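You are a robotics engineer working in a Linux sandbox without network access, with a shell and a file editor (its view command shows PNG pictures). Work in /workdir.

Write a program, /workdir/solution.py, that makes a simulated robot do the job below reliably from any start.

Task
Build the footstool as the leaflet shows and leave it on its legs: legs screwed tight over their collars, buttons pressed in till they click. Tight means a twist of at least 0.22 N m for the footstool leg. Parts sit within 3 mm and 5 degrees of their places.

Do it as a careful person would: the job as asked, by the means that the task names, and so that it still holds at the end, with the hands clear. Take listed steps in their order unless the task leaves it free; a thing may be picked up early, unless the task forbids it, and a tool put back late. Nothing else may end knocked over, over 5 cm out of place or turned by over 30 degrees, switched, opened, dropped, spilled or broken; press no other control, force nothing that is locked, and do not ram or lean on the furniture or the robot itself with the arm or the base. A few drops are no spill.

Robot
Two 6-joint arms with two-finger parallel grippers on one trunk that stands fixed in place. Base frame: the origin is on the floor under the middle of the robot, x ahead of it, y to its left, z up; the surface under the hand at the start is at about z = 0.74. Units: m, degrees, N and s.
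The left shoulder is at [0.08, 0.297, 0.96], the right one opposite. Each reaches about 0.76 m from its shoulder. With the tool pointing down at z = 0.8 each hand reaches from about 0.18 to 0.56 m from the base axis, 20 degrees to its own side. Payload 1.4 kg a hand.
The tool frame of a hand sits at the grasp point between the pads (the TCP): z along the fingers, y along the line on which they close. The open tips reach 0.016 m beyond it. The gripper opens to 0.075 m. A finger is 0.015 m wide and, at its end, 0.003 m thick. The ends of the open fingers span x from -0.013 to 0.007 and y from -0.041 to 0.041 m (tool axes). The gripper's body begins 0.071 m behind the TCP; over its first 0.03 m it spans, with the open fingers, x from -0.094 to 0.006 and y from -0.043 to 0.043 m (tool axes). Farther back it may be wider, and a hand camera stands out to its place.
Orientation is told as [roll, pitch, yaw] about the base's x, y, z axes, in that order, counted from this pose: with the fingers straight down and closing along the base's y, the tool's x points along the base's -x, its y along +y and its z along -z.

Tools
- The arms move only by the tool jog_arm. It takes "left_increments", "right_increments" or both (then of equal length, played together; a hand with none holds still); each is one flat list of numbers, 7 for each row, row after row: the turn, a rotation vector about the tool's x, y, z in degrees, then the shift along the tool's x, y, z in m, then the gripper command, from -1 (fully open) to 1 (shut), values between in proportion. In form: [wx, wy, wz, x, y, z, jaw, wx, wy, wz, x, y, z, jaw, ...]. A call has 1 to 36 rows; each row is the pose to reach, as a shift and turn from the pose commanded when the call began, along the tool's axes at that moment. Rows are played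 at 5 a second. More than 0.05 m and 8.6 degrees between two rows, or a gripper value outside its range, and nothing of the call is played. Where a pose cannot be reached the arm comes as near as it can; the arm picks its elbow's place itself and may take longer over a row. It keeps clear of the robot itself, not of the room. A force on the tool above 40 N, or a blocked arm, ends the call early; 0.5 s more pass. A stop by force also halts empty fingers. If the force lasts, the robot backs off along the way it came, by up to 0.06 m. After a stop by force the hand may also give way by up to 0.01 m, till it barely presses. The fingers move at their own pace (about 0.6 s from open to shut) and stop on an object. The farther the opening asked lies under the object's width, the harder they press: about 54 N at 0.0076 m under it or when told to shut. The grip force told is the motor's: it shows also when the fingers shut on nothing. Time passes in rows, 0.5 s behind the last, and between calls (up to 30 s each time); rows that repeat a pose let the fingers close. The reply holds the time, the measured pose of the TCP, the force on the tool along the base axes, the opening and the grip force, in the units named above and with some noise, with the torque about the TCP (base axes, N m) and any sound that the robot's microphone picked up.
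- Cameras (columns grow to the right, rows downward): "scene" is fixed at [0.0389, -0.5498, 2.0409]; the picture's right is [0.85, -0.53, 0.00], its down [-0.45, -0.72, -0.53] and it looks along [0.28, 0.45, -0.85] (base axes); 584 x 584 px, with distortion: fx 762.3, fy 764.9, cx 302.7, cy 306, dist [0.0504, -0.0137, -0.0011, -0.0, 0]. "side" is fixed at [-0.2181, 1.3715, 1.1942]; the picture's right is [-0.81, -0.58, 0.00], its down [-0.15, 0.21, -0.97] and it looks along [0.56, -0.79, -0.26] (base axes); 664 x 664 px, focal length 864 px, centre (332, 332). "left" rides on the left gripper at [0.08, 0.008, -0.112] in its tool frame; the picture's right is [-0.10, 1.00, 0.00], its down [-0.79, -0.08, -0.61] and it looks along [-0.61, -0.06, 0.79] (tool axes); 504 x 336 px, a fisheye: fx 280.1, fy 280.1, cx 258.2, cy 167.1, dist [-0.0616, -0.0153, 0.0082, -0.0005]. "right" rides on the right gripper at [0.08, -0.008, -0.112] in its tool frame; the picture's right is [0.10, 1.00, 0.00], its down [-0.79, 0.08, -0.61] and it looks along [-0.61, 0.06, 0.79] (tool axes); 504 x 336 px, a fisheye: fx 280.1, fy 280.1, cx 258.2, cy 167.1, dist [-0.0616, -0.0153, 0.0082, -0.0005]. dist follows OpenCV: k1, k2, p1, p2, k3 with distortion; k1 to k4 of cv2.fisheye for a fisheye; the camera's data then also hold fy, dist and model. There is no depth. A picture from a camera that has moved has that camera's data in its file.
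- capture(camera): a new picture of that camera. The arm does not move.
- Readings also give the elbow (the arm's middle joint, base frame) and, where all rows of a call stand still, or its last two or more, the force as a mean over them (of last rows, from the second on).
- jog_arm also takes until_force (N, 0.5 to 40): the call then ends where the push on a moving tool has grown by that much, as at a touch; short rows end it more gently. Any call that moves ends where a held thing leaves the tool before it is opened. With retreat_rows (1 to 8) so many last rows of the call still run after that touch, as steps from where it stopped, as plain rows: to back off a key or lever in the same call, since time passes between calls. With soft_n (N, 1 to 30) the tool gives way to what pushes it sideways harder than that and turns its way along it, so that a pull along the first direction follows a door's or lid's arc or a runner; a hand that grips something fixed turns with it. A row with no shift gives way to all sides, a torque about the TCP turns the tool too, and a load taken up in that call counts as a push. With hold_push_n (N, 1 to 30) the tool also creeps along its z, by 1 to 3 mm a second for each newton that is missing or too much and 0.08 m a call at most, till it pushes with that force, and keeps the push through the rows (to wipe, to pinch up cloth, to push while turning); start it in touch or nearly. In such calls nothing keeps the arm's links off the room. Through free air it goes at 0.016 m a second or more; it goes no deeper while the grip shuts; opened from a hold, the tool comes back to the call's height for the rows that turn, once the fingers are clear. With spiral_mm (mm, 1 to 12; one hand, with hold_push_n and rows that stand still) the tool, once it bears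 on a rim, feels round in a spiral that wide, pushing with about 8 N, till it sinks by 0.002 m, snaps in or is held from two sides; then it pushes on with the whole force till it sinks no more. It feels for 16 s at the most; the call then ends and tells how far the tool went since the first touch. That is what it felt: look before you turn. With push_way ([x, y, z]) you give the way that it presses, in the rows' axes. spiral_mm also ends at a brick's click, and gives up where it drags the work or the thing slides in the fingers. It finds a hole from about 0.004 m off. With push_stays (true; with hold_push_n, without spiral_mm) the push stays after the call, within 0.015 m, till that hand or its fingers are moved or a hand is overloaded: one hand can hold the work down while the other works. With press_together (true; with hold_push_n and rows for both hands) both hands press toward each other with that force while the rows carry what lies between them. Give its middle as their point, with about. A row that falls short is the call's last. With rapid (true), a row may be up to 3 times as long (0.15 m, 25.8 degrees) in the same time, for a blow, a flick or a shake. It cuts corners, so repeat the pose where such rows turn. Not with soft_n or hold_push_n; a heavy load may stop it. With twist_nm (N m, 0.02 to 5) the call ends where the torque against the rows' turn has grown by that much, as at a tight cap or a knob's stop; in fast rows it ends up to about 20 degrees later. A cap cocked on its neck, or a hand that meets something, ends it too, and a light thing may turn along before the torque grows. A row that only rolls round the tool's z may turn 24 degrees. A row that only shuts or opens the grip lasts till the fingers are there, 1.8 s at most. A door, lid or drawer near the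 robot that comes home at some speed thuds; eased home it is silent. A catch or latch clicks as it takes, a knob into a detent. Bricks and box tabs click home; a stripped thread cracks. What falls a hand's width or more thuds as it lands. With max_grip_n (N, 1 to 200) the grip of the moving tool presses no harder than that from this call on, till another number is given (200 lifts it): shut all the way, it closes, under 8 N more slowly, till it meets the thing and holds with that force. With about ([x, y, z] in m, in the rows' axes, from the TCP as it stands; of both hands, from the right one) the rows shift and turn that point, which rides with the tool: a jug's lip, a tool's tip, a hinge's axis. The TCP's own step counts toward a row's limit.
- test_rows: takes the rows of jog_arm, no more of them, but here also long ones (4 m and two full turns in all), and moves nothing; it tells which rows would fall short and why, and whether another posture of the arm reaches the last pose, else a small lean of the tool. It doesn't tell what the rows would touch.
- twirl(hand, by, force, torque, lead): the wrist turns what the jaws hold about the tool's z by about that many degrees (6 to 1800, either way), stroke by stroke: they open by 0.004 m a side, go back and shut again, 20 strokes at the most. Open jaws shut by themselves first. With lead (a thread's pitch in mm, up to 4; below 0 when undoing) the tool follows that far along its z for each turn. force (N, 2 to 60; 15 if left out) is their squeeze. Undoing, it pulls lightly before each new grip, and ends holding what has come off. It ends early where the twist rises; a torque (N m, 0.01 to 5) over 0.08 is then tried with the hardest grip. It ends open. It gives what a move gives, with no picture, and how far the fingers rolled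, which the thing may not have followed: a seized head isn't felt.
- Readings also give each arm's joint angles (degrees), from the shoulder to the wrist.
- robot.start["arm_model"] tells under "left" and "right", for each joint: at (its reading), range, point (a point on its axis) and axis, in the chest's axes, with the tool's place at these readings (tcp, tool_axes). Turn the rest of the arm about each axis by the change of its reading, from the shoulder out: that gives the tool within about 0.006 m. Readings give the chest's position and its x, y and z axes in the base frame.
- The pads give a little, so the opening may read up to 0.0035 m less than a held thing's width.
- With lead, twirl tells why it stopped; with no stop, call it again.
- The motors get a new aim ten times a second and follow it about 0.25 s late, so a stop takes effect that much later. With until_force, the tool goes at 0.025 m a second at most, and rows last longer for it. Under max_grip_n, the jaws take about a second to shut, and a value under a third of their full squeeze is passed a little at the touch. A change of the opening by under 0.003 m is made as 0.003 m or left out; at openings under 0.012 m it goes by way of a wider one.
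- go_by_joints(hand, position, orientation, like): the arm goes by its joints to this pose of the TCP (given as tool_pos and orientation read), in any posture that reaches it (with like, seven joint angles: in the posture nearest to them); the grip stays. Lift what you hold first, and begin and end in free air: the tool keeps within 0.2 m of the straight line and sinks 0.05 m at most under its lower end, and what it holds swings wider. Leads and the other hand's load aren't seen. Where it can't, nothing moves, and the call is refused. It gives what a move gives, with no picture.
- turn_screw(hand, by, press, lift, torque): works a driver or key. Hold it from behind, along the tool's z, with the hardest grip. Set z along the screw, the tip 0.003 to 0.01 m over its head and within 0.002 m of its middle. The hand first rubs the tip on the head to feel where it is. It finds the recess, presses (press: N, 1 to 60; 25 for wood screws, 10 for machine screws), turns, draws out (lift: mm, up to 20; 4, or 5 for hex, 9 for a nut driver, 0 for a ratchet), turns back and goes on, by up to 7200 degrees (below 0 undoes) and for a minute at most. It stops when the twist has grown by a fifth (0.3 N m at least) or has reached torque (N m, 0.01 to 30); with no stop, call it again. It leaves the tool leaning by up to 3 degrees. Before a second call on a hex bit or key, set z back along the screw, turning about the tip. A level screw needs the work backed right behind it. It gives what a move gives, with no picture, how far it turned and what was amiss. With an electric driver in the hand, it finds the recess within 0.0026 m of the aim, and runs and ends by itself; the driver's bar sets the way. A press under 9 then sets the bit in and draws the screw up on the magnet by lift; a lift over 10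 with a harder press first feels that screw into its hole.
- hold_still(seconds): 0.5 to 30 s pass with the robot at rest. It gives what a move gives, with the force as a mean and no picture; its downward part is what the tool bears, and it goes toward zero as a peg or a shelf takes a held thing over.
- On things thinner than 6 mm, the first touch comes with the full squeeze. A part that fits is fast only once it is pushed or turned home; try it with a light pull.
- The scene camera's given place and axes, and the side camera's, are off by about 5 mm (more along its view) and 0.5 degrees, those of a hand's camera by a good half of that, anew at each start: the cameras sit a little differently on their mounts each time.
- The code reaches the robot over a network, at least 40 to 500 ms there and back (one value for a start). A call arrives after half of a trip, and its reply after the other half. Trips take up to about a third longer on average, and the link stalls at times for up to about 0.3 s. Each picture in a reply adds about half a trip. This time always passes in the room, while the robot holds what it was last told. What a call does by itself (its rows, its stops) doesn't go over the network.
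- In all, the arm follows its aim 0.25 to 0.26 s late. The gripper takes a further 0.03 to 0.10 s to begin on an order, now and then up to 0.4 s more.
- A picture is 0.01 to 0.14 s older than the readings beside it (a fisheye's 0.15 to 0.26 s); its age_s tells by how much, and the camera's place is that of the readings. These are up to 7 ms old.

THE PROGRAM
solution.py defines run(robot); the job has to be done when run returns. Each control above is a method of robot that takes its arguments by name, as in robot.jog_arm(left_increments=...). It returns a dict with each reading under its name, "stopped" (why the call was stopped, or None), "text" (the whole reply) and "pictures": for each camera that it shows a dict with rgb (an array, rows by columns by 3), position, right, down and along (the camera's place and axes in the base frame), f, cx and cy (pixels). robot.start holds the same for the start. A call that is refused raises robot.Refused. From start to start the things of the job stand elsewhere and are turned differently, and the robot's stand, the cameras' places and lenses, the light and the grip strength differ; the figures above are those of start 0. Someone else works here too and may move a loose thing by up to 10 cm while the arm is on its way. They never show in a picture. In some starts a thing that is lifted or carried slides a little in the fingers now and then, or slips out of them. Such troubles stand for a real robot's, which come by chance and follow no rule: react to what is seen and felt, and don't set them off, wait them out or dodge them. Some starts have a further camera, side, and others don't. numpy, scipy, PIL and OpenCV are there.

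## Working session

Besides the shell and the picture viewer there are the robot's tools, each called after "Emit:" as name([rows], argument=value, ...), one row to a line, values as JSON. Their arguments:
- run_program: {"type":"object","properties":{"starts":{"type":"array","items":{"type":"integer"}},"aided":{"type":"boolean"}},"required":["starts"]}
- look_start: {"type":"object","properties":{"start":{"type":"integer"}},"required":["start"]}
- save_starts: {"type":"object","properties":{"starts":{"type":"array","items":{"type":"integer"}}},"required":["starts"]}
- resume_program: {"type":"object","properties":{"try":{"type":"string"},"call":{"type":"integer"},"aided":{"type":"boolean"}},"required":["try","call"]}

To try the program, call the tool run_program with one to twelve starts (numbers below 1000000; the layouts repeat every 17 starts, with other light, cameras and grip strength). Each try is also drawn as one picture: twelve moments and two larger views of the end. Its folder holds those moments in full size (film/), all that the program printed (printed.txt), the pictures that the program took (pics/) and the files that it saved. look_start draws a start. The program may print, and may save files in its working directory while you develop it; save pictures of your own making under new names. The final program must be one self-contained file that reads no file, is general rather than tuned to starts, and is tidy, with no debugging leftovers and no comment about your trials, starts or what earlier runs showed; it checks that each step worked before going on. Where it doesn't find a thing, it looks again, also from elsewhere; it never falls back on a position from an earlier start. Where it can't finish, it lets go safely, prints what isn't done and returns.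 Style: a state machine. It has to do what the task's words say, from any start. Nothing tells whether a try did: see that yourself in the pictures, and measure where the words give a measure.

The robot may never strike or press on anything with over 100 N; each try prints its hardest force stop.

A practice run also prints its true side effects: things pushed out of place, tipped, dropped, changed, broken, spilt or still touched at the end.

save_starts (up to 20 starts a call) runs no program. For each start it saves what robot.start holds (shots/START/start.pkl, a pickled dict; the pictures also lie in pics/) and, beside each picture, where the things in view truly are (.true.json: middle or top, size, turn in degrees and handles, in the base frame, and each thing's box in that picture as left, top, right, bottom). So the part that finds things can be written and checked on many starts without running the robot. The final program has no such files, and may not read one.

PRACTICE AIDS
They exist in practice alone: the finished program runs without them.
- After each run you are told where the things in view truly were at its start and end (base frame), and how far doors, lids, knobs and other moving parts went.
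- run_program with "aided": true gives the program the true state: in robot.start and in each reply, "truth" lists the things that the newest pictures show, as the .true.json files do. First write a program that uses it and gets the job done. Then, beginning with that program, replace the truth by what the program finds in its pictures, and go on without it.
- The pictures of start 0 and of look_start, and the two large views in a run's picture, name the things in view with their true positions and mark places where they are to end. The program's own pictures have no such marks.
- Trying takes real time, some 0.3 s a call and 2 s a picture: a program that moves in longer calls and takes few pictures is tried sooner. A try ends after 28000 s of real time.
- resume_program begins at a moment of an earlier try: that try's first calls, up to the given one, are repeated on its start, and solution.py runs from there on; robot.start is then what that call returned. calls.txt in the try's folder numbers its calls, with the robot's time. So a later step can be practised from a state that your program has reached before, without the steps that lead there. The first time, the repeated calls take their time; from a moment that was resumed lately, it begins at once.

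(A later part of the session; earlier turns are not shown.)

```bash
cd /workdir/dev; wc -l src/*.py; nproc; free -g | head -2; df -h /workdir | tail -1; cat cfg.py; cat t_dev.py
```

```text
   263 src/00_head.py
   267 src/05_parts.py
   154 src/10_view.py
   199 src/20_belief.py
   146 src/25_trace.py
   144 src/30_world.py
   185 src/35_search.py
   208 src/40_arm.py
   171 src/50_plan.py
   146 src/55_scout.py
   555 src/60_handle.py
   114 src/65_screw.py
   149 src/70_turn.py
    77 src/75_pad.py
   227 src/90_job.py
  3005 total
2
               total        used        free      shared  buff/cache   available
Mem:               3           0           3           0           0           3
/dev/vda        252G  6.9G   75G   9% /
runs=['026']; until=None; limit=5000; short=False


# ---- DEV helpers
import pickle, time, glob, builtins, traceback
np.set_printoptions(precision=2,suppress=True,linewidth=190)
U6=np.repeat([MM,DEG],3)
LOG=open('log.txt','w')
def print(*a,**k):
    builtins.print(*a,file=LOG,flush=True)
class Rec:
    def __init__(s,r,n=0): s.r=r; s.n=n; s.start=r.start; s.Refused=r.Refused; s.truth=r.start.get('truth'); s.t=r.start.get('time',0)
    def __getattr__(s,n):
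        def f(**k):
            s.n+=1
            x=getattr(s.r,n)(**k); s.truth=x.get('truth',s.truth); s.t=x.get('time',s.t); return x
        return f
def dump(obj,path):
    names={id(v):k for k,v in globals().items() if (isinstance(v,type) and v.__module__==__name__) or isinstance(v,(Shape,np.ndarray))}
    class P(pickle.Pickler):
        def persistent_id(s,o): return 'ROBOT' if isinstance(o,Rec) else names.get(id(o))
    with open(path,'wb') as f: P(f,4).dump(obj)
class OldMove:
    def __new__(c,*a): return Move(*a) if len(a)==6 else Move(np.inf)
def load(path,robot=None):
    class U(pickle.Unpickler):
        def persistent_load(s,k): return robot if k=='ROBOT' else OldMove if k=='Move' else globals()[k]
    Part.turned=0.0
    x=U(open(path,'rb')).load(); w=(x[0] if isinstance(x,tuple) else x).world
    w.kit={**KIT,**getattr(w,'kit',{})}; w.__dict__.setdefault('stranded',[])
    return x
class Halt(Exception): pass
CFG=dict(until=None,limit=1e9)
def checkpoint(job,state):
    r=job.arms[0].robot; r.hold_still(seconds=.5); v=job.__dict__.pop('view',None)
    dump((job,state),'state_%d_%.1f.pkl'%(r.n,r.t)); job.view=v
    print('=== %s call %d t %.0f cpu %.0f'%(state,r.n,r.t,time.process_time()))
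    CFG['last']=(state,r.n,r.t)
    if state==CFG['until'] or time.time()-CFG['t0']>CFG['limit']: raise Halt
def keep_view(job,a):
    v=job.view; s,c=v.smooth,v.colours; v.smooth=v.colours=None
    dump(job,'look%03d.pkl'%a.robot.n); v.smooth,v.colours=s,c
    return a.pose
def revive(path):
    job=load(path); v=job.view; v.smooth=cv2.GaussianBlur(np.float32(v.rgb),(0,0),0.7)
    v.colours=colour_maps(np.log(v.smooth+4),np.median(v.arm.greys[-12:],0)); return job
def log_view(job,a,before):
    v=job.view; n=a.robot.n
    print(' see',n,a.side[0],gap(before,a.pose)[:3]/MM,' '.join('%s%s:%.2f/%.0f'%('' if t.ok else '!',p.shape.name.split()[-1][:3],t.match,getattr(t,'surprise',-1)) for p,t in v.traces.items() if not t.ok or t.surprise>25 or p is a.held))
    z=2; im=cv2.resize(np.clip(v.rgb*min(2.2,200/np.percentile(v.rgb,97)),0,255).astype(np.uint8),None,fx=z,fy=z,interpolation=cv2.INTER_CUBIC)
    for p,t in v.traces.items():
        if len(t.points):
            for u in v.project(carry(p.pose,t.points)): cv2.circle(im,tuple(np.round(((u+.5)*z-.5)*16).astype(int)),10,(0,255,0) if t.ok else (255,0,0),-1,cv2.LINE_AA,4)
    cv2.imwrite('o%03d.jpg'%n,im[...,::-1],[cv2.IMWRITE_JPEG_QUALITY,90])
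def true_of(robot,name):
    return [t for t in getattr(robot,'truth',None) or [] if name in t['name']]
def true_gap(s):
    a,b=true_of(s.arm.robot,'pad'),true_of(s.arm.robot,'frame')
    return 'true %s yaw %.0f tilt %s'%((np.array(a[0]['centre'])-b[0]['centre'])*1000,wrap(a[0]['yaw']-b[0]['yaw'],180),a[0].get('tilt')) if a and b else ''
def true_button(arm):
    p=true_of(arm.robot,'pad'); bs=[b for b in true_of(arm.robot,'button') if 'rack' not in b['name'] and norm(np.subtract(b['centre'],arm.pose[:3,3]))<.075]
    if not p or not bs: return ''
    b=min(bs,key=lambda b:norm(np.subtract(b['centre'],arm.pose[:3,3]))); h=carry(pose(np.add(p[0]['centre'],.005*Z),rz(p[0]['yaw']*DEG)),PAD.holes); d=b['centre']-h
    return 'TRUE %s tilt %s'%(np.round(d[norm(d).argmin()]*1000),b['tilt'])
def shortcut():
    # no collars, one stroke a leg
    SEATS[COLLAR]=SEATS[COLLAR][:0]
    up=[shifted(s,-0.0038*Z) for s in SEATS[LEG]]
    STOOL.__init__('stool',FRAME,[(LEG,s) for s in up]); FOOTSTOOL.__init__('footstool',PAD,[(sh,inv(SEATS[PAD][0])@T) for sh,T in STOOL.pieces])
    old=Screwing.stroke
    def stroke(s):
        old(s); s.leg.fast=s.leg.turned>190*DEG
    Screwing.stroke=stroke
def begin(robot):
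    CFG['t0']=time.time(); exec(open('/workdir/dev/cfg.py').read(),CFG)
    if CFG.get('short'): shortcut()
    if not robot.start.get('time'): return Job(Rec(robot)),'survey'
    F=[f for r in CFG['runs'] for f in glob.glob('/workdir/runs/%s*/state_*.pkl'%r)]
    F=[f for f in F if abs(float(f[:-4].split('_')[-1])-robot.start['time'])<3]
    def off(f): return abs(float(f[:-4].split('_')[-1])-robot.start['time'])*.001+sum(norm(np.subtract(a.reply[a.side+'_tool_pos'],robot.start[a.side+'_tool_pos'])) for a in load(f)[0].arms)
    f=min(F,key=off); builtins.print('resumed',f,'%.4f'%off(f))
    return load(f,Rec(robot,int(f.split('_')[-2])))
def run(robot):
    job,state=begin(robot)
    try: globals().get('experiment',lambda j,s:j.run(s))(job,state)
    except Halt: pass
    except Exception: print(traceback.format_exc()); builtins.print(traceback.format_exc()[-600:])
    builtins.print('ended',CFG.get('last'),'t',job.arms[0].robot.t,'real %.0f cpu %.0f'%(time.time()-CFG['t0'],time.process_time()))
```

```bash
cd /workdir/dev; cat src/90_job.py
```

```text
# ---------------------------------------------------------------- the job

class Job(Handler):
    """The state machine. Each state does one step, checks it, and names the state that comes next."""

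    PATIENCE = 8

    def run(self, state="survey"):
        setbacks = 0
        while state != "done":
            checkpoint(self, state)  # DEV
            try:
                if setbacks:
                    self.recover()
                if state != "survey":
                    self.take_stock()
                state, setbacks = getattr(self, "state_" + state)(), 0
            except (Trouble, self.arms[0].robot.Refused) as trouble:
                print(f"{state}: {trouble}")
                setbacks += 1
                if setbacks > self.PATIENCE:
                    return

    @property
    def frame(self):
        return self.loose(next(shape for shape in (FRAME, STOOL, FOOTSTOOL) if self.world.kit[shape]))[0]

    def loose(self, shape):
        """The parts of a shape that are still to be fitted; they are searched for if none is known."""
        if all(part.bearer for part in self.world.of(shape)):
            self.search(shape)
        parts = [part for part in self.world.of(shape) if part.bearer is None]
        if not parts:
            raise Trouble(f"no further {shape.name} is to be seen")
        return parts

    def fitted(self, shape):
        return [part for part in self.world.of(shape) if isinstance(part.bearer, Part)]

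    def open_seat(self, shape, bearer):
        """The farthest seat for this shape that is still empty."""
        empty = [seat for seat in SEATS[shape]
                 if all(norm(part.local[:3, 3] - seat[:3, 3]) > 0.02 for part in self.fitted(shape))]
        return max(empty, default=None,
                   key=lambda seat: min(norm((bearer.pose @ seat)[:3, 3] - root) for root in ROOT.values()))

    def recover(self):
        """Empty the hands and draw them off."""
        for arm in self.arms:
            part = arm.held
            if part and arm.opening < 0.012:
                arm.held, arm.burden = None, np.zeros(3)
                self.lose(part)
            elif part:
                part.mishaps += 1
                self.rise(arm, 0.02)
                self.put_back(arm)
            if Space(self.world, arm).room(arm.posture[None], arm.opening)[0] < 0.015:
                arm.follow([arm.posture], burden=np.zeros(3), free=False, rest=0)
                arm.grip(max(arm.jaw, arm.opening + 0.01))
                self.rise(arm, 0.05)

    def put_back(self, arm):
        """Put the held part down on a free spot, or else where it was taken from."""
        spots = [*self.free_spots(arm.held, [arm])] if arm.held.shape.radius < 0.1 else []
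        for spot in spots + [arm.origin]:
            try:
                self.best_turn(arm, spot)
            except Trouble:
                continue
            break
        self.put_down(arm, spot)

    def take_stock(self):
        """Find again whatever has not been where it was expected."""
        for part in [part for part in self.world.parts if part.misses > 1 and part.bearer is None]:
            self.lose(part)
        if self.last_known:
            self.search(*KIT)

    def state_survey(self):
        self.survey()
        self.loose(FRAME)
        return "clear_bench"

    def state_clear_bench(self):
        """Make room round the frame: the slats wait on the pad, the buttons farther off."""
        world, frame, pad = self.world, self.frame, self.loose(PAD)[0]
        bench = [obstacle(cone(-1, 1, 0.24, 0.24, frame.place))]
        for button in world.of(BUTTON):
            on_collar = any(norm((button.place - collar.place)[:2]) < 0.036 for collar in world.of(COLLAR))
            if (on_collar or norm(button.place - frame.place) < 0.24) and self.put_aside(button, bench):
                return "clear_bench"
        for slat in world.of(SLAT):
            if slat.place[2] < pad.place[2] and (self.lay_on(pad, slat) or self.drag(slat)):
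                return "clear_bench"
        return "collars"

    def lay_on(self, pad, slat):
        """Lay a slat on the pad, well away from the frame. Tells whether that could be done."""
        start, moves = self.holds(slat, slat.pose), []
        lengthwise = pose(grid([-0.05, 0, 0.05], [-0.075, 0, 0.075], [0.028]), rz(np.pi / 2))
        for stop in pad.pose @ np.vstack([lengthwise, pose(grid(np.linspace(-0.1, 0.1, 6), [0], [0.028]))]):
            if room_around(carry(stop, SLAT.skin)[None], np.zeros(1), self.world.bodies(pad, slat))[0] > 0.03:
                move = self.link(slat, start, self.holds(slat, stop, "put", start))
                crowding = 5 * ramp(norm(stop[:3, 3] - self.frame.place), 0.38, 0.2)
                moves.append(move._replace(cost=move.cost + crowding, stop=stop))
        move = cheapest(moves)
        if np.isfinite(move.cost):
            self.shift(move)
        return np.isfinite(move.cost)

    def state_collars(self):
        frame = self.frame
        seat = self.open_seat(COLLAR, frame)
        if seat is None:
            return "draw_near"
        arm = self.fetch(self.loose(COLLAR), frame.pose @ seat)
        self.release(arm, frame, self.insert(arm, frame, seat, 0.0195), SEATED)
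        return "collars"

    def state_draw_near(self):
        move = Siting(self, self.frame).for_screwing()
        if move:
            self.shift(move)
        return "clear_bench" if move else "legs"

    def state_legs(self):
        frame = self.frame
        for leg in self.fitted(LEG):
            if not leg.fast:
                Screwing(self, leg).run()
                return "legs"
        seat = self.open_seat(LEG, frame)
        if seat is None:
            self.world.unite(frame, STOOL)
            return "turn_over"
        arm = self.fetch(self.loose(LEG), frame.pose @ seat)
        self.release(arm, frame, self.insert(arm, frame, seat, 0.012, 4.5 * MM), SEATED)
        return "legs"

    def state_turn_over(self):
        siting, upright = Siting(self, self.frame), lean(self.frame.pose) < 3 * DEG
        move = siting.on_its_legs()
        if upright and not move:
            print("rest", siting.rest_of_job(self.frame.pose), np.diff(siting.detail, prepend=0))  # DEV
            return "slats"
        move = move or Siting(self, self.frame).on_its_side()
        if not move:
            raise Trouble("there is no room to turn the stool over")
        self.shift(move)
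        return "turn_over"

    def state_slats(self):
        stool = self.frame
        seat = self.open_seat(SLAT, stool)
        if seat is None:
            return "pad"
        arm = self.fetch(self.loose(SLAT), stool.pose @ seat)
        self.release(arm, stool, self.insert(arm, stool, seat, 0.012), SEATED)
        return "slats"

    def state_pad(self):
        stool = self.frame
        arm = self.fetch(self.loose(PAD), stool.pose @ SEATS[PAD][0])
        pad = arm.held
        Padding(self, arm, stool).run()
        self.world.unite(pad, FOOTSTOOL)
        return "buttons"

    def state_buttons(self):
        stool = self.frame
        for button in self.fitted(BUTTON):
            if not button.fast:
                self.thumb(button)
                return "buttons"
        seat = self.open_seat(BUTTON, stool)
        if seat is None:
            return "stand_back"
        arm = self.fetch(self.loose(BUTTON), stool.pose @ seat)
        button, T = arm.held, self.insert(arm, stool, seat, 0.011)
        arm.grip(0, max_grip_n=200)
        button.fast = self.press(arm, carry(button.local, -0.008 * Z), [10])
        if not button.fast and button.place[2] > T[2, 3] + 5 * MM:
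            raise Trouble(f"the {button} stands beside its hole")
        self.release(arm, stool, T, SEATED * [1, 1, 2, 3, 3, 1])
        return "buttons"

    def press(self, arm, point, forces):
        """Bear down at a point of the hand, harder and harder till there is a click. Tells whether there was."""
        T, arm.burden_at = arm.pose, point
        for force in forces:
            if not arm.clicked():
                arm.follow([arm.reach(T)] * 2, burden=force * Z, free=False)
                print("  press", force, arm.miss(T) / MM, arm.force, true_button(arm))  # DEV
        arm.follow([arm.reach(T)] * 2, burden=np.zeros(3), free=False, rest=0)
        return arm.clicked()

    def thumb(self, button):
        """Press a button that stands in its hole home with the shut fingertips."""
        R = np.vstack([ALL_ROUND @ ry(pitch * DEG) for pitch in PITCHES])
        hands = pose(button.place + 0.011 * Z - R @ NIP, R)
        costs = {arm: stiff(arm, shifted(hands, 0.03 * Z)) + stiff(arm, hands) + lean(hands) for arm in self.arms}
        arm = min(self.arms, key=lambda arm: costs[arm].min())
        hand = inv(button.pose) @ hands[costs[arm].argmin()]
        self.travel(arm, shifted(button.pose @ hand, 0.03 * Z), 0.0)
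        if not self.look(arm, button):
            self.lose(button)
            raise Trouble(f"the {button} is not in its hole")
        arm.glide(shifted(button.pose @ hand, 5 * MM * Z))
        arm.nudge(NIP, button.place, MM)
        arm.heard = []
        self.lower(arm, 7 * MM)
        button.mishaps += 1
        button.fast = self.press(arm, NIP - 0.007 * Z, (10, 16, 22, 27)) or button.mishaps > 1
        self.rise(arm, 0.03)

    def state_stand_back(self):
        for arm in self.arms:
            self.park(arm)
        return "done"


def run(robot):
    Job(robot).run()
```

```bash
cd /workdir/dev; cat src/00_head.py src/05_parts.py
```

```text
"""Builds the buttoned footstool: collars, legs, turn over, slats, pad, buttons.

Poses are 4 x 4 matrices in the base frame. A hand's frame sits at the grasp point
and equals the base's axes when the fingers point down: x away from its camera,
y along the line on which the fingers close, z toward the wrist.
"""
import os
from contextlib import suppress
from itertools import islice
from typing import NamedTuple

os.environ.setdefault("OMP_NUM_THREADS", "1")
os.environ.setdefault("OPENBLAS_NUM_THREADS", "1")

import cv2
import numpy as np
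from scipy.sparse.csgraph import dijkstra
from scipy.spatial.distance import cdist
from scipy.spatial.transform import Rotation

cv2.setNumThreads(1)

DEG = np.pi / 180
MM = 1e-3
TABLE = 0.74
OPEN = 0.075
X, Y, Z = np.eye(3)


class Trouble(Exception):
    """A step did not work out; the job looks again and goes on from what it sees."""


# ---------------------------------------------------------------- geometry

def turn(axis, angle):
    """Rotation matrices about the x, y or z axis (0, 1, 2) for one angle or many."""
    c, s = np.cos(angle), np.sin(angle)
    i, j = (axis + 1) % 3, (axis + 2) % 3
    R = np.zeros(np.shape(angle) + (3, 3))
    R[..., axis, axis] = 1
    R[..., i, i] = R[..., j, j] = c
    R[..., j, i], R[..., i, j] = s, -s
    return R


def rx(angle):
    return turn(0, angle)


def ry(angle):
    return turn(1, angle)


def rz(angle):
    return turn(2, angle)


def rot(vector):
    return cv2.Rodrigues(np.array(vector, float))[0]


def rotvec(R):
    return Rotation.from_matrix(R).as_rotvec()


def norm(v):
    return np.sqrt(np.sum(np.square(v), -1))


def unit(v):
    return v / (norm(v)[..., None] + 1e-12)


def cross(a, b):
    a, b = np.asarray(a), np.asarray(b)
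    return a[..., [1, 2, 0]] * b[..., [2, 0, 1]] - a[..., [2, 0, 1]] * b[..., [1, 2, 0]]


def wrap(angle, period=2 * np.pi):
    return (angle + period / 2) % period - period / 2


def pose(p=(0, 0, 0), R=np.eye(3)):
    T = np.zeros(np.broadcast_shapes(np.shape(p)[:-1], np.shape(R)[:-2]) + (4, 4))
    T[..., :3, :3], T[..., :3, 3], T[..., 3, 3] = R, p, 1
    return T


def inv(T):
    return np.linalg.inv(T)


def carry(T, points):
    """Points of a frame, seen from outside it."""
    return np.asarray(points, float) @ T[:3, :3].T + T[:3, 3]


def shifted(T, by):
    return pose(T[..., :3, 3] + by, T[..., :3, :3])


def moved(T, twist):
    """The pose shifted by twist[:3] and turned about its own origin by twist[3:]."""
    return pose(T[:3, 3] + twist[:3], rot(twist[3:]) @ T[:3, :3])


def gap(A, B):
    """The twist that takes pose A to pose B."""
    return np.r_[B[:3, 3] - A[:3, 3], rotvec(B[:3, :3] @ A[:3, :3].T)]


def lever(arm):
    """Matrix that refers a twist to a point that lies this far from its own."""
    A = np.eye(6)
    A[:3, 3:] = cross(np.eye(3), arm).T
    return A


def heading(T):
    return np.arctan2(T[1, 0], T[0, 0])


def lean(T):
    return np.arccos(np.clip(T[..., 2, 2], -1, 1))


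# ---------------------------------------------------------------- the arms as drawn

SIDE = {"left": 1.0, "right": -1.0}
ROOT = {name: np.array([0.06, 0.3 * sign, 0.96]) for name, sign in SIDE.items()}
LINKS = np.array([[0.02, 0, 0], [0, 0, 0.264], [0.245, 0, 0.06], [0, 0, -0.074],
                  [0, 0, 0], [-0.044, 0, -0.1663]])
JOINT_AXES = (2, 1, 1, 1, 0, 2)
JOINT_LOW = np.array([-140, -80, -66, -172, -83, -113]) * DEG
JOINT_HIGH = np.array([140, 113, 78, -5, 83, 113]) * DEG
TOOL_AXES = np.array([-1.0, 1.0, -1.0])


def chain(side, q):
    """Hand pose, and each joint's place, axis and link rotation, for one posture or many."""
    q = np.asarray(q, float)
    p = np.broadcast_to(ROOT[side], q.shape[:-1] + (3,))
    R = np.eye(3)
    places, axes, links = [], [], []
    for j, axis in enumerate(JOINT_AXES):
        R = R @ turn(axis, q[..., j])
        places.append(p)
        axes.append(R[..., axis])
        links.append(R)
        p = p + R @ LINKS[j]
    return pose(p, R), np.stack(places, -2), np.stack(axes, -2), np.stack(links, -3)


def forward(side, q):
    return chain(side, q)[0]


def jacobian(side, q, point=None):
    T, places, axes, _ = chain(side, q)
    point = T[:3, 3] if point is None else point
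    return np.vstack([cross(axes, point - places).T, axes.T])


def inverse(side, T):
    """Elbow-up joint angles for one hand pose or many; NaN where it is too far."""
    R = T[..., :3, :3]
    w = T[..., :3, 3] - R @ LINKS[5] - ROOT[side]
    swing = np.arctan2(w[..., 1], w[..., 0])
    M = rz(-swing) @ R
    pitch = np.arctan2(M[..., 0, 2], M[..., 2, 2])
    out = np.hypot(w[..., 0], w[..., 1]) - LINKS[0, 0] - LINKS[3, 2] * np.sin(pitch)
    up = w[..., 2] - LINKS[3, 2] * np.cos(pitch)
    upper, fore = norm(LINKS[1]), norm(LINKS[2])
    k = (out ** 2 + up ** 2 - upper ** 2 - fore ** 2) / (2 * upper * fore)
    bend = np.arccos(np.where(np.abs(k) <= 1, k, np.nan))
    shoulder = np.arctan2(out, up) - np.arctan2(fore * np.sin(bend), upper + fore * k)
    elbow = bend - np.arctan2(LINKS[2, 0], LINKS[2, 2])
    return np.stack([swing, shoulder, elbow, pitch - shoulder - elbow,
                     np.arcsin(np.clip(-M[..., 1, 2], -1, 1)),
                     np.arctan2(M[..., 1, 0], M[..., 1, 1])], -1)


def joint_room(q):
    """How far a posture keeps from the nearest joint limit; below zero if out of reach."""
    # Near its straight end the elbow turns far for a little more reach.
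    return np.nan_to_num(np.minimum((q - JOINT_LOW) * [1, 1, 0.4, 1, 1, 1], JOINT_HIGH - q).min(-1), nan=-1.0)


def weight_torques(side, q):
    """Roughly what the arm's own weight puts on each joint, in N m."""
    T, p, axes, _ = chain(side, q)
    torque = np.zeros(6)
    for mass, centre, joints in ((1.5, (p[1] + p[2]) / 2, 2), (1.0, (p[2] + p[3]) / 2, 3),
                                 (0.45, (p[3] + p[4]) / 2, 4), (0.4, p[4], 5),
                                 (0.7, p[4] - 0.07 * T[:3, 2], 6)):
        moment = cross(centre - p[:joints], -9.81 * mass * Z)
        torque[:joints] += np.sum(moment * axes[:joints], 1)
    return torque


# ---------------------------------------------------------------- the arms as they are

class Errors:
    """How an arm and its camera differ from their readings: values found from pictures."""

    ZERO, FLEX, PLAY, HANG = slice(0, 6), slice(6, 12), slice(12, 18), slice(18, 24)
    STRAY, STAND, MOUNT = slice(24, 30), slice(30, 36), slice(36, 42)
    SIZE = 42
    USUAL = np.r_[np.zeros(6), 0, 0.05, 0, 0.5, 0.78, 0, -0.12, -0.06, -0.04, -0.03, -0.05, -0.09,
                  0, 0, 0, 0.12, 0.27, 0, np.zeros(6), 0, 0, 0, 0, -0.8, 0, np.zeros(6)] * DEG
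    SPREAD = np.r_[np.r_[0.5, 0.6, 1.1, 3.2, 2.2, 2.5, 0.001, 0.05, 0.1, 0.25, 0.2, 0.001, [0.05] * 6,
                         0.001, 0.04, 0.001, 0.1, 0.12, 0.001,
                         0.06, 0.06, 0.06, 0.1, 0.12, 0.15] * DEG,
                   [30 * MM] * 3, np.r_[0.25, 0.45, 0.1] * DEG,
                   [2.5 * MM] * 3, [0.3 * DEG] * 3]

    def __init__(self, side, mount):
        self.side = side
        self.drawn_mount = mount
        self.values, self.spread = self.USUAL.copy(), self.SPREAD.copy()
        self.last_seen = np.zeros(6)

    def correct(self, step):
        self.values = self.values + step

    def joint_effects(self, q, slack, load):
        torque = weight_torques(self.side, q) + load
        return np.hstack([np.eye(6), np.diag(torque), np.diag(slack),
                          np.diag(np.tanh(torque / 0.15)), np.eye(6)])

    def stand(self):
        root = pose(ROOT[self.side])
        return moved(root, self.values[self.STAND]) @ inv(root)

    def mount(self):
        return moved(self.drawn_mount, self.values[self.MOUNT])

    def joints(self, q, slack, load=0.0):
        return q + self.joint_effects(q, slack, load) @ self.values[:30]

    def readings(self, posture, slack, load):
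        q = posture - self.values[self.ZERO]
        return q + posture - self.joints(q, slack, load)

    def hand(self, q, slack, load=0.0):
        return self.stand() @ forward(self.side, self.joints(q, slack, load))

    def camera(self, q, slack, load=0.0):
        """The camera's pose, and the twist that each value gives it."""
        hand = self.hand(q, slack, load)
        camera = hand @ self.mount()
        eye = camera[:3, 3]
        effects = np.hstack([jacobian(self.side, self.joints(q, slack, load), eye)
                             @ self.joint_effects(q, slack, load),
                             lever(eye - ROOT[self.side]), np.kron(np.eye(2), hand[:3, :3])])
        return camera, effects

    def hand_effects(self, point, *posture):
        """The twist about a point that each value gives the hand."""
        camera, effects = self.camera(*posture)
        effects[:, self.MOUNT] = 0
        return lever(point - camera[:3, 3]) @ effects


# ---------------------------------------------------------------- the parts

class Solid:
    """A convex body, given by its faces and a ball that holds it."""

    def __init__(self, corners, normals):
        self.corners = np.asarray(corners, float)
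        self.normals = unit(np.asarray(normals, float))
        self.levels = (self.corners @ self.normals.T).max(0)
        self.middle = self.corners.mean(0)
        self.radius = norm(self.corners - self.middle).max()

    def distance(self, P):
        return (P @ self.normals.T - self.levels).max(-1)

    def hides(self, eye, P, margin):
        """Whether the lines from the eye to the points pass through the body."""
        start = self.normals @ eye - self.levels - margin
        slope = (P - eye) @ self.normals.T
        at = -start / np.where(np.abs(slope) < 1e-9, 1e-9, slope)
        enter = np.where(slope <= -1e-9, at, 0).max(-1)
        leave = np.where(slope > -1e-9, at, 1).min(-1)
        return np.maximum(enter, 0) < np.minimum(leave, 1 - (2 * MM + 3 * max(margin, 0)) / norm(P - eye))


def ring(count):
    angle = (np.arange(count) + 0.5) * 2 * np.pi / count
    return np.stack([np.cos(angle), np.sin(angle), np.zeros(count)], 1)


def grid(xs, ys, zs):
    return np.stack(np.meshgrid(xs, ys, zs, indexing="ij"), -1).reshape(-1, 3).astype(float)


def block(xs, ys, zs):
    ways = grid([-1, 0, 1], [-1, 0, 1], [-1, 0, 1])
    return Solid(grid(xs, ys, zs), ways[norm(ways) > 0])


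def cone(low, high, r_low, r_high, at=(0, 0, 0)):
    round_ = ring(20)
    return Solid(np.vstack([round_ * r_low + low * Z, round_ * r_high + high * Z]) + at,
                 np.vstack([round_ + Z * (r_low - r_high) / (high - low), Z, -Z]))


def edge(points, face, other_face, rounding=0.0):
    """Points of an edge, a row each: place, the normals of the two faces, radius of rounding."""
    points = np.asarray(points, float)
    return np.hstack([points, np.broadcast_to(face, points.shape),
                      np.broadcast_to(other_face, points.shape), np.full((len(points), 1), rounding)])


def straight(a, b, face, other_face, rounding=0.0, step=0.007):
    count = max(2, int(norm(np.subtract(b, a)) / step))
    return edge(np.linspace(a, b, 2 * count + 1)[1::2], face, other_face, rounding)


def rim(radius, z, face, count=40, rounding=0.0):
    return edge(ring(count) * radius + z * Z, face, ring(count), rounding)


def block_edges(xs, ys, zs, rounding=0.0, step=0.007):
    ends = np.array([xs, ys, zs]) + [rounding, -rounding]
    rows = []
    for i, j, k in ((0, 1, 2), (1, 2, 0), (2, 0, 1)):
        for m, n in np.ndindex(2, 2):
            line = np.zeros((2, 3))
            line[:, i], line[:, j], line[:, k] = ends[i], ends[j, m], ends[k, n]
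            rows.append(straight(*line, np.eye(3)[j] * (2 * m - 1), np.eye(3)[k] * (2 * n - 1),
                                 rounding, step))
    return np.vstack(rows)


class Shape:
    """What a kind of part looks like and what room it takes."""

    def __init__(self, name, colour, solids, edges, holes=(), hole_radius=0.0, taper=None, blurred=None):
        self.name, self.colour, self.solids, self.edges = name, colour, solids, np.vstack(edges)
        self.holes, self.hole_radius = np.array(holes, float).reshape(-1, 3), hole_radius
        self.taper, self.blurred = taper, blurred
        self.corners = np.vstack([solid.corners for solid in solids])
        self.radius = norm(self.corners).max()
        self.foot = self.corners[:, 2].min() * Z
        self.skin = self.skin_points()

    def skin_points(self):
        """A few points along the edges and sides, to stand for the part while it is carried."""
        P, a, b, rounding = np.split(self.edges, [3, 6, 9], 1)
        P = P + (a + b) * rounding
        if self.taper:
            low, high, r_low, r_high = self.taper
            return np.vstack(np.linspace(ring(8) * r_low + low * Z, ring(8) * r_high + high * Z, 6))
        return P[::3]

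    def distance(self, P):
        return np.min([solid.distance(P) for solid in self.solids], 0)

    def outline(self, eye):
        """The edge points that face an eye, the way across each edge, and which lie on the contour."""
        # Where a disc's side is only a few pixels wide, the disc looks thinner than it is.
        thin = self.blurred and norm(eye[:2]) / norm(eye) ** 2 < 3.0
        P, a, b, rounding = np.split(np.vstack(self.blurred) if thin else self.edges, [3, 6, 9], 1)
        sight = unit(eye - P)
        front_a, front_b = np.sum(a * sight, 1), np.sum(b * sight, 1)
        contour = (front_a > 0) != (front_b > 0)
        crease = (np.minimum(front_a, front_b) > 0.2) & (rounding[:, 0] < 1.5 * MM)
        out = unit(cross(cross(a, b), sight))
        out *= np.sign(np.sum(out * (a + b), 1))[:, None]
        shown = contour | crease
        P = P + np.where(contour[:, None], out, unit(a + b)) * rounding
        P, out, contour = P[shown], out[shown], contour[shown]
        if self.taper:
            low, high, r_low, r_high = self.taper
            slope = (r_high - r_low) / (high - low)
            k = (r_low + slope * (eye[2] - low)) / (norm(eye[:2]) + 1e-9)
            if abs(k) < 0.9:
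                z = np.linspace(low, high, 41)[1::2, None]
                for angle in np.arctan2(eye[1], eye[0]) + np.arccos(k) * np.array([1, -1]):
                    way = rz(angle)[:, 0]
                    P = np.vstack([P, way * (r_low + slope * (z - low)) + z * Z])
                    out = np.vstack([out, np.tile(unit(way - slope * Z), (len(z), 1))])
                    contour = np.r_[contour, np.ones(len(z), bool)]
        return P, out, contour


class Assembly(Shape):
    """A shape with others fixed to it, each at its pose."""

    def __init__(self, name, main, pieces):
        self.pieces = [(main, np.eye(4))] + pieces
        solids = [Solid(carry(T, solid.corners), solid.normals @ T[:3, :3].T)
                  for shape, T in self.pieces for solid in shape.solids if solid.radius > 0.02]
        super().__init__(name, main.colour, solids, [main.edges], main.holes, main.hole_radius)

    def skin_points(self):
        return np.vstack([carry(T, shape.skin) for shape, T in self.pieces])[::2]

    def outline(self, eye):
        rows = []
        for shape, T in self.pieces:
            P, out, contour = shape.outline(carry(inv(T), eye))
            rows.append((carry(T, P), out @ T[:3, :3].T, contour))
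        return [np.concatenate(column) for column in zip(*rows)]


def both(half):
    return [-half, half]


# The frame's own z points up when the stool stands on its legs.
FRAME_HALF = 0.0125
BOLT_LENGTH = 0.02
BOLTS = grid(both(0.118), both(0.078), [-FRAME_HALF])
PAD_HALF, DOWEL_LENGTH = 0.0225, 0.01
DOWELS = np.array([[0.12, 0, 0], [-0.12, 0, 0], [0, 0.08, 0], [0, -0.08, 0]])
NOTCH_X, NOTCH_HALF, NOTCH_END, NOTCH_FLOOR = 0.05, 0.0205, 0.0805, 0.0005


def frame_shape():
    thick, bevel = both(FRAME_HALF), 0.8 * MM
    x, y, z = 0.1 + bevel, 0.06 + bevel, FRAME_HALF - bevel
    solids = [block([s * 0.1, s * 0.14], both(0.1), thick) for s in (1, -1)]
    solids += [block(both(0.14), [s * 0.06, s * 0.1], thick) for s in (1, -1)]
    edges = [block_edges(both(0.14), both(0.1), thick, bevel, 0.005)]
    inner, outer = NOTCH_X - NOTCH_HALF, NOTCH_X + NOTCH_HALF
    for s in (1, -1):
        edges.append(straight([-0.1, s * y, -z], [0.1, s * y, -z], -Z, -s * Y, bevel))
        for up in (1, -1):
            edges.append(straight([s * x, -0.06, up * z], [s * x, 0.06, up * z], up * Z, -s * X, bevel))
        for a, b in ((-0.1, -outer), (-inner, inner), (outer, 0.1)):
            edges.append(straight([a, s * y, z], [b, s * y, z], Z, -s * Y, bevel))
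    solids += [cone(-BOLT_LENGTH, 0, 0.004, 0.004, bolt) for bolt in BOLTS]
    return Shape("frame", "wood", solids, edges)


def pad_shape():
    """The cover bulges over the level of the holes; its top edges and its corners are well rounded."""
    x, y = both(0.1497), both(0.1101)
    top, bottom, corners = (block_edges(x, y, [-0.0221, 0.0266], rounding * MM, 0.005) for rounding in (11.3, 1.6, 12.9))
    bottom = bottom[np.min(np.abs(bottom[:, :2]) - [x[1], y[1]], 1) < -0.012]
    edges = [rows[rows[:, 5] + rows[:, 8] == facing] for rows, facing in ((top, 1), (bottom, -1), (corners, 0))]
    solids = [block(x, y, both(PAD_HALF))] + [cone(-PAD_HALF - DOWEL_LENGTH, 0, 0.004, 0.004, at) for at in DOWELS]
    return Shape("pad", "yellow", solids, edges + [edges[2] - np.pad(0.012 * Z, (0, 7))],
                 grid(np.linspace(-0.0952, 0.0952, 4), both(0.04), [PAD_HALF]), 0.0045)


def slab(name, colour, x, y, z, rounding):
    return Shape(name, colour, [block(both(x), both(y), both(z))], [block_edges(both(x), both(y), both(z), rounding)])


FRAME = frame_shape()
SLAT = slab("slat", "wood", 0.02, 0.08, 0.0055, 1.2 * MM)
PAD = pad_shape()
RACK = slab("button rack", "walnut", 0.0512, 0.0997, 0.009, 1.2 * MM)
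COLLAR = Shape("collar", "brass", [cone(-0.004, 0.004, 0.021, 0.021)],
               [rim(0.0211, 0.004, Z), rim(0.0211, -0.004, -Z)],
               blurred=[rim(0.0211, 0.004, Z), rim(0.0211, 0.004, -Z)])
LEG = Shape("leg", "wood", [cone(-0.065, 0.065, 0.02, 0.0125)],
            [rim(0.0168, -0.062, -Z, 28, 0.003), rim(0.0095, 0.0623, Z, 28, 0.003)],
            taper=(-0.065, 0.065, 0.02, 0.0125))
BUTTON = Shape("button", "yellow", [cone(-0.004, 0.004, 0.013, 0.013), cone(-0.018, 0, 0.003, 0.003)],
               [rim(0.0122, 0.0027, Z, 40, 0.00075), rim(0.012, -0.0027, -Z, 40, 0.00075)],
               blurred=[rim(0.0111, 0.0, Z, 40, 0.002), rim(0.0109, -0.002, -Z, 40, 0.002)])
SEATS = {COLLAR: pose(BOLTS - 0.004 * Z, rx(np.pi)),
         LEG: pose(BOLTS - 0.073 * Z, rx(np.pi)),
         SLAT: pose(grid(both(NOTCH_X), [0], [NOTCH_FLOOR + 0.0055])),
         PAD: pose([(FRAME_HALF + PAD_HALF) * Z]),
         BUTTON: pose(PAD.holes + 0.006 * Z)}
STOOL = Assembly("stool", FRAME, [(LEG, seat) for seat in SEATS[LEG]])
FOOTSTOOL = Assembly("footstool", PAD, [(shape, inv(SEATS[PAD][0]) @ T) for shape, T in STOOL.pieces])


class Part:
    """A thing on the table. Its pose is its own, or counted from the part or hand that bears it."""

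    def __init__(self, shape, T):
        self.shape, self.local, self.bearer = shape, T, None
        self.misses = self.mishaps = 0
        self.fast, self.turned = False, 0.0

    def base(self):
        return np.eye(4) if self.bearer is None else self.bearer.pose

    @property
    def pose(self):
        return self.base() @ self.local

    @property
    def place(self):
        return self.pose[:3, 3]

    def correct(self, step):
        if step.any():
            self.local = moved(self.local, step)

    def __repr__(self):
        return f"{self.shape.name} at {np.round(self.place, 3).tolist()}"


# ---------------------------------------------------------------- the gripper as its camera sees it

# In mm, for the left hand fully open; the right hand is its mirror image.
FINGER_LINES = (
    (-1, [[-7.5, -37.5, -13.1], [-1.3, -37.5, -16.5], [8.5, -37.5, -10.8], [19, -37.5, 2.7],
          [27.4, -37.5, 14.8], [46, -37.5, 43.8]]),
    (-1, [[-7, -39.7, -14.1], [-7, -44.5, 12.2], [-7, -62.2, 56.4], [-7, -62.1, 61.8], [42.9, -61.1, 63]]),
    (1, [[-8.2, 37.5, -11.2], [-0.4, 37.5, -14.7], [10, 37.5, -9], [25.8, 37.5, 9], [36.1, 37.5, 33.8]]),
    (1, [[-7, 40, -13.1], [-7, 45, 12.8], [-7, 60.2, 50.6], [-7, 60.4, 71.1], [47.5, 65.6, 67]]),
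    (1, [[-7, 24.7, 64.2], [-7, 5.7, 64.3], [-7, 3, 65.3]]),
    (0, [[-0.2, -37, 71.1], [-0.8, -21.1, 71.1], [0.7, 1.4, 71.1]]))
GRIPPER_PATCHES = (
    (-1, FINGER_LINES[0][1] + [[60, -37.5, 66]] + FINGER_LINES[1][1][::-1]),
    (-1, [[-13.8, -37.5, 66.9], [-7.5, -37.5, -13.1]] + FINGER_LINES[1][1]),
    (1, FINGER_LINES[2][1] + [[60, 37.5, 66]] + FINGER_LINES[3][1][::-1]),
    (1, [[-16.9, 37.5, 71.2], [-8.2, 37.5, -11.2]] + FINGER_LINES[3][1]),
    (1, [[-7, 2.5, 64], [-7, 60, 64], [20, 60, 80], [20, 2.5, 80]]),
    (0, [[-1, -40, 71], [-1, 50, 71], [20, 72, 100], [20, 72, 130], [20, -60, 130], [20, -60, 100]]))


def on_gripper(side, opening, finger, corners, step, closed=False):
    """Points along a line on the gripper, in the hand's frame."""
    corners = np.array(corners + corners[:1] * closed) * MM
    points = np.vstack([np.linspace(a, b, int(norm(b - a) / step) + 1, endpoint=False)
                        for a, b in zip(corners, corners[1:])] + [corners[-1]])
    return (points + Y * finger * (opening - OPEN) / 2) * [1, SIDE[side], 1]
```

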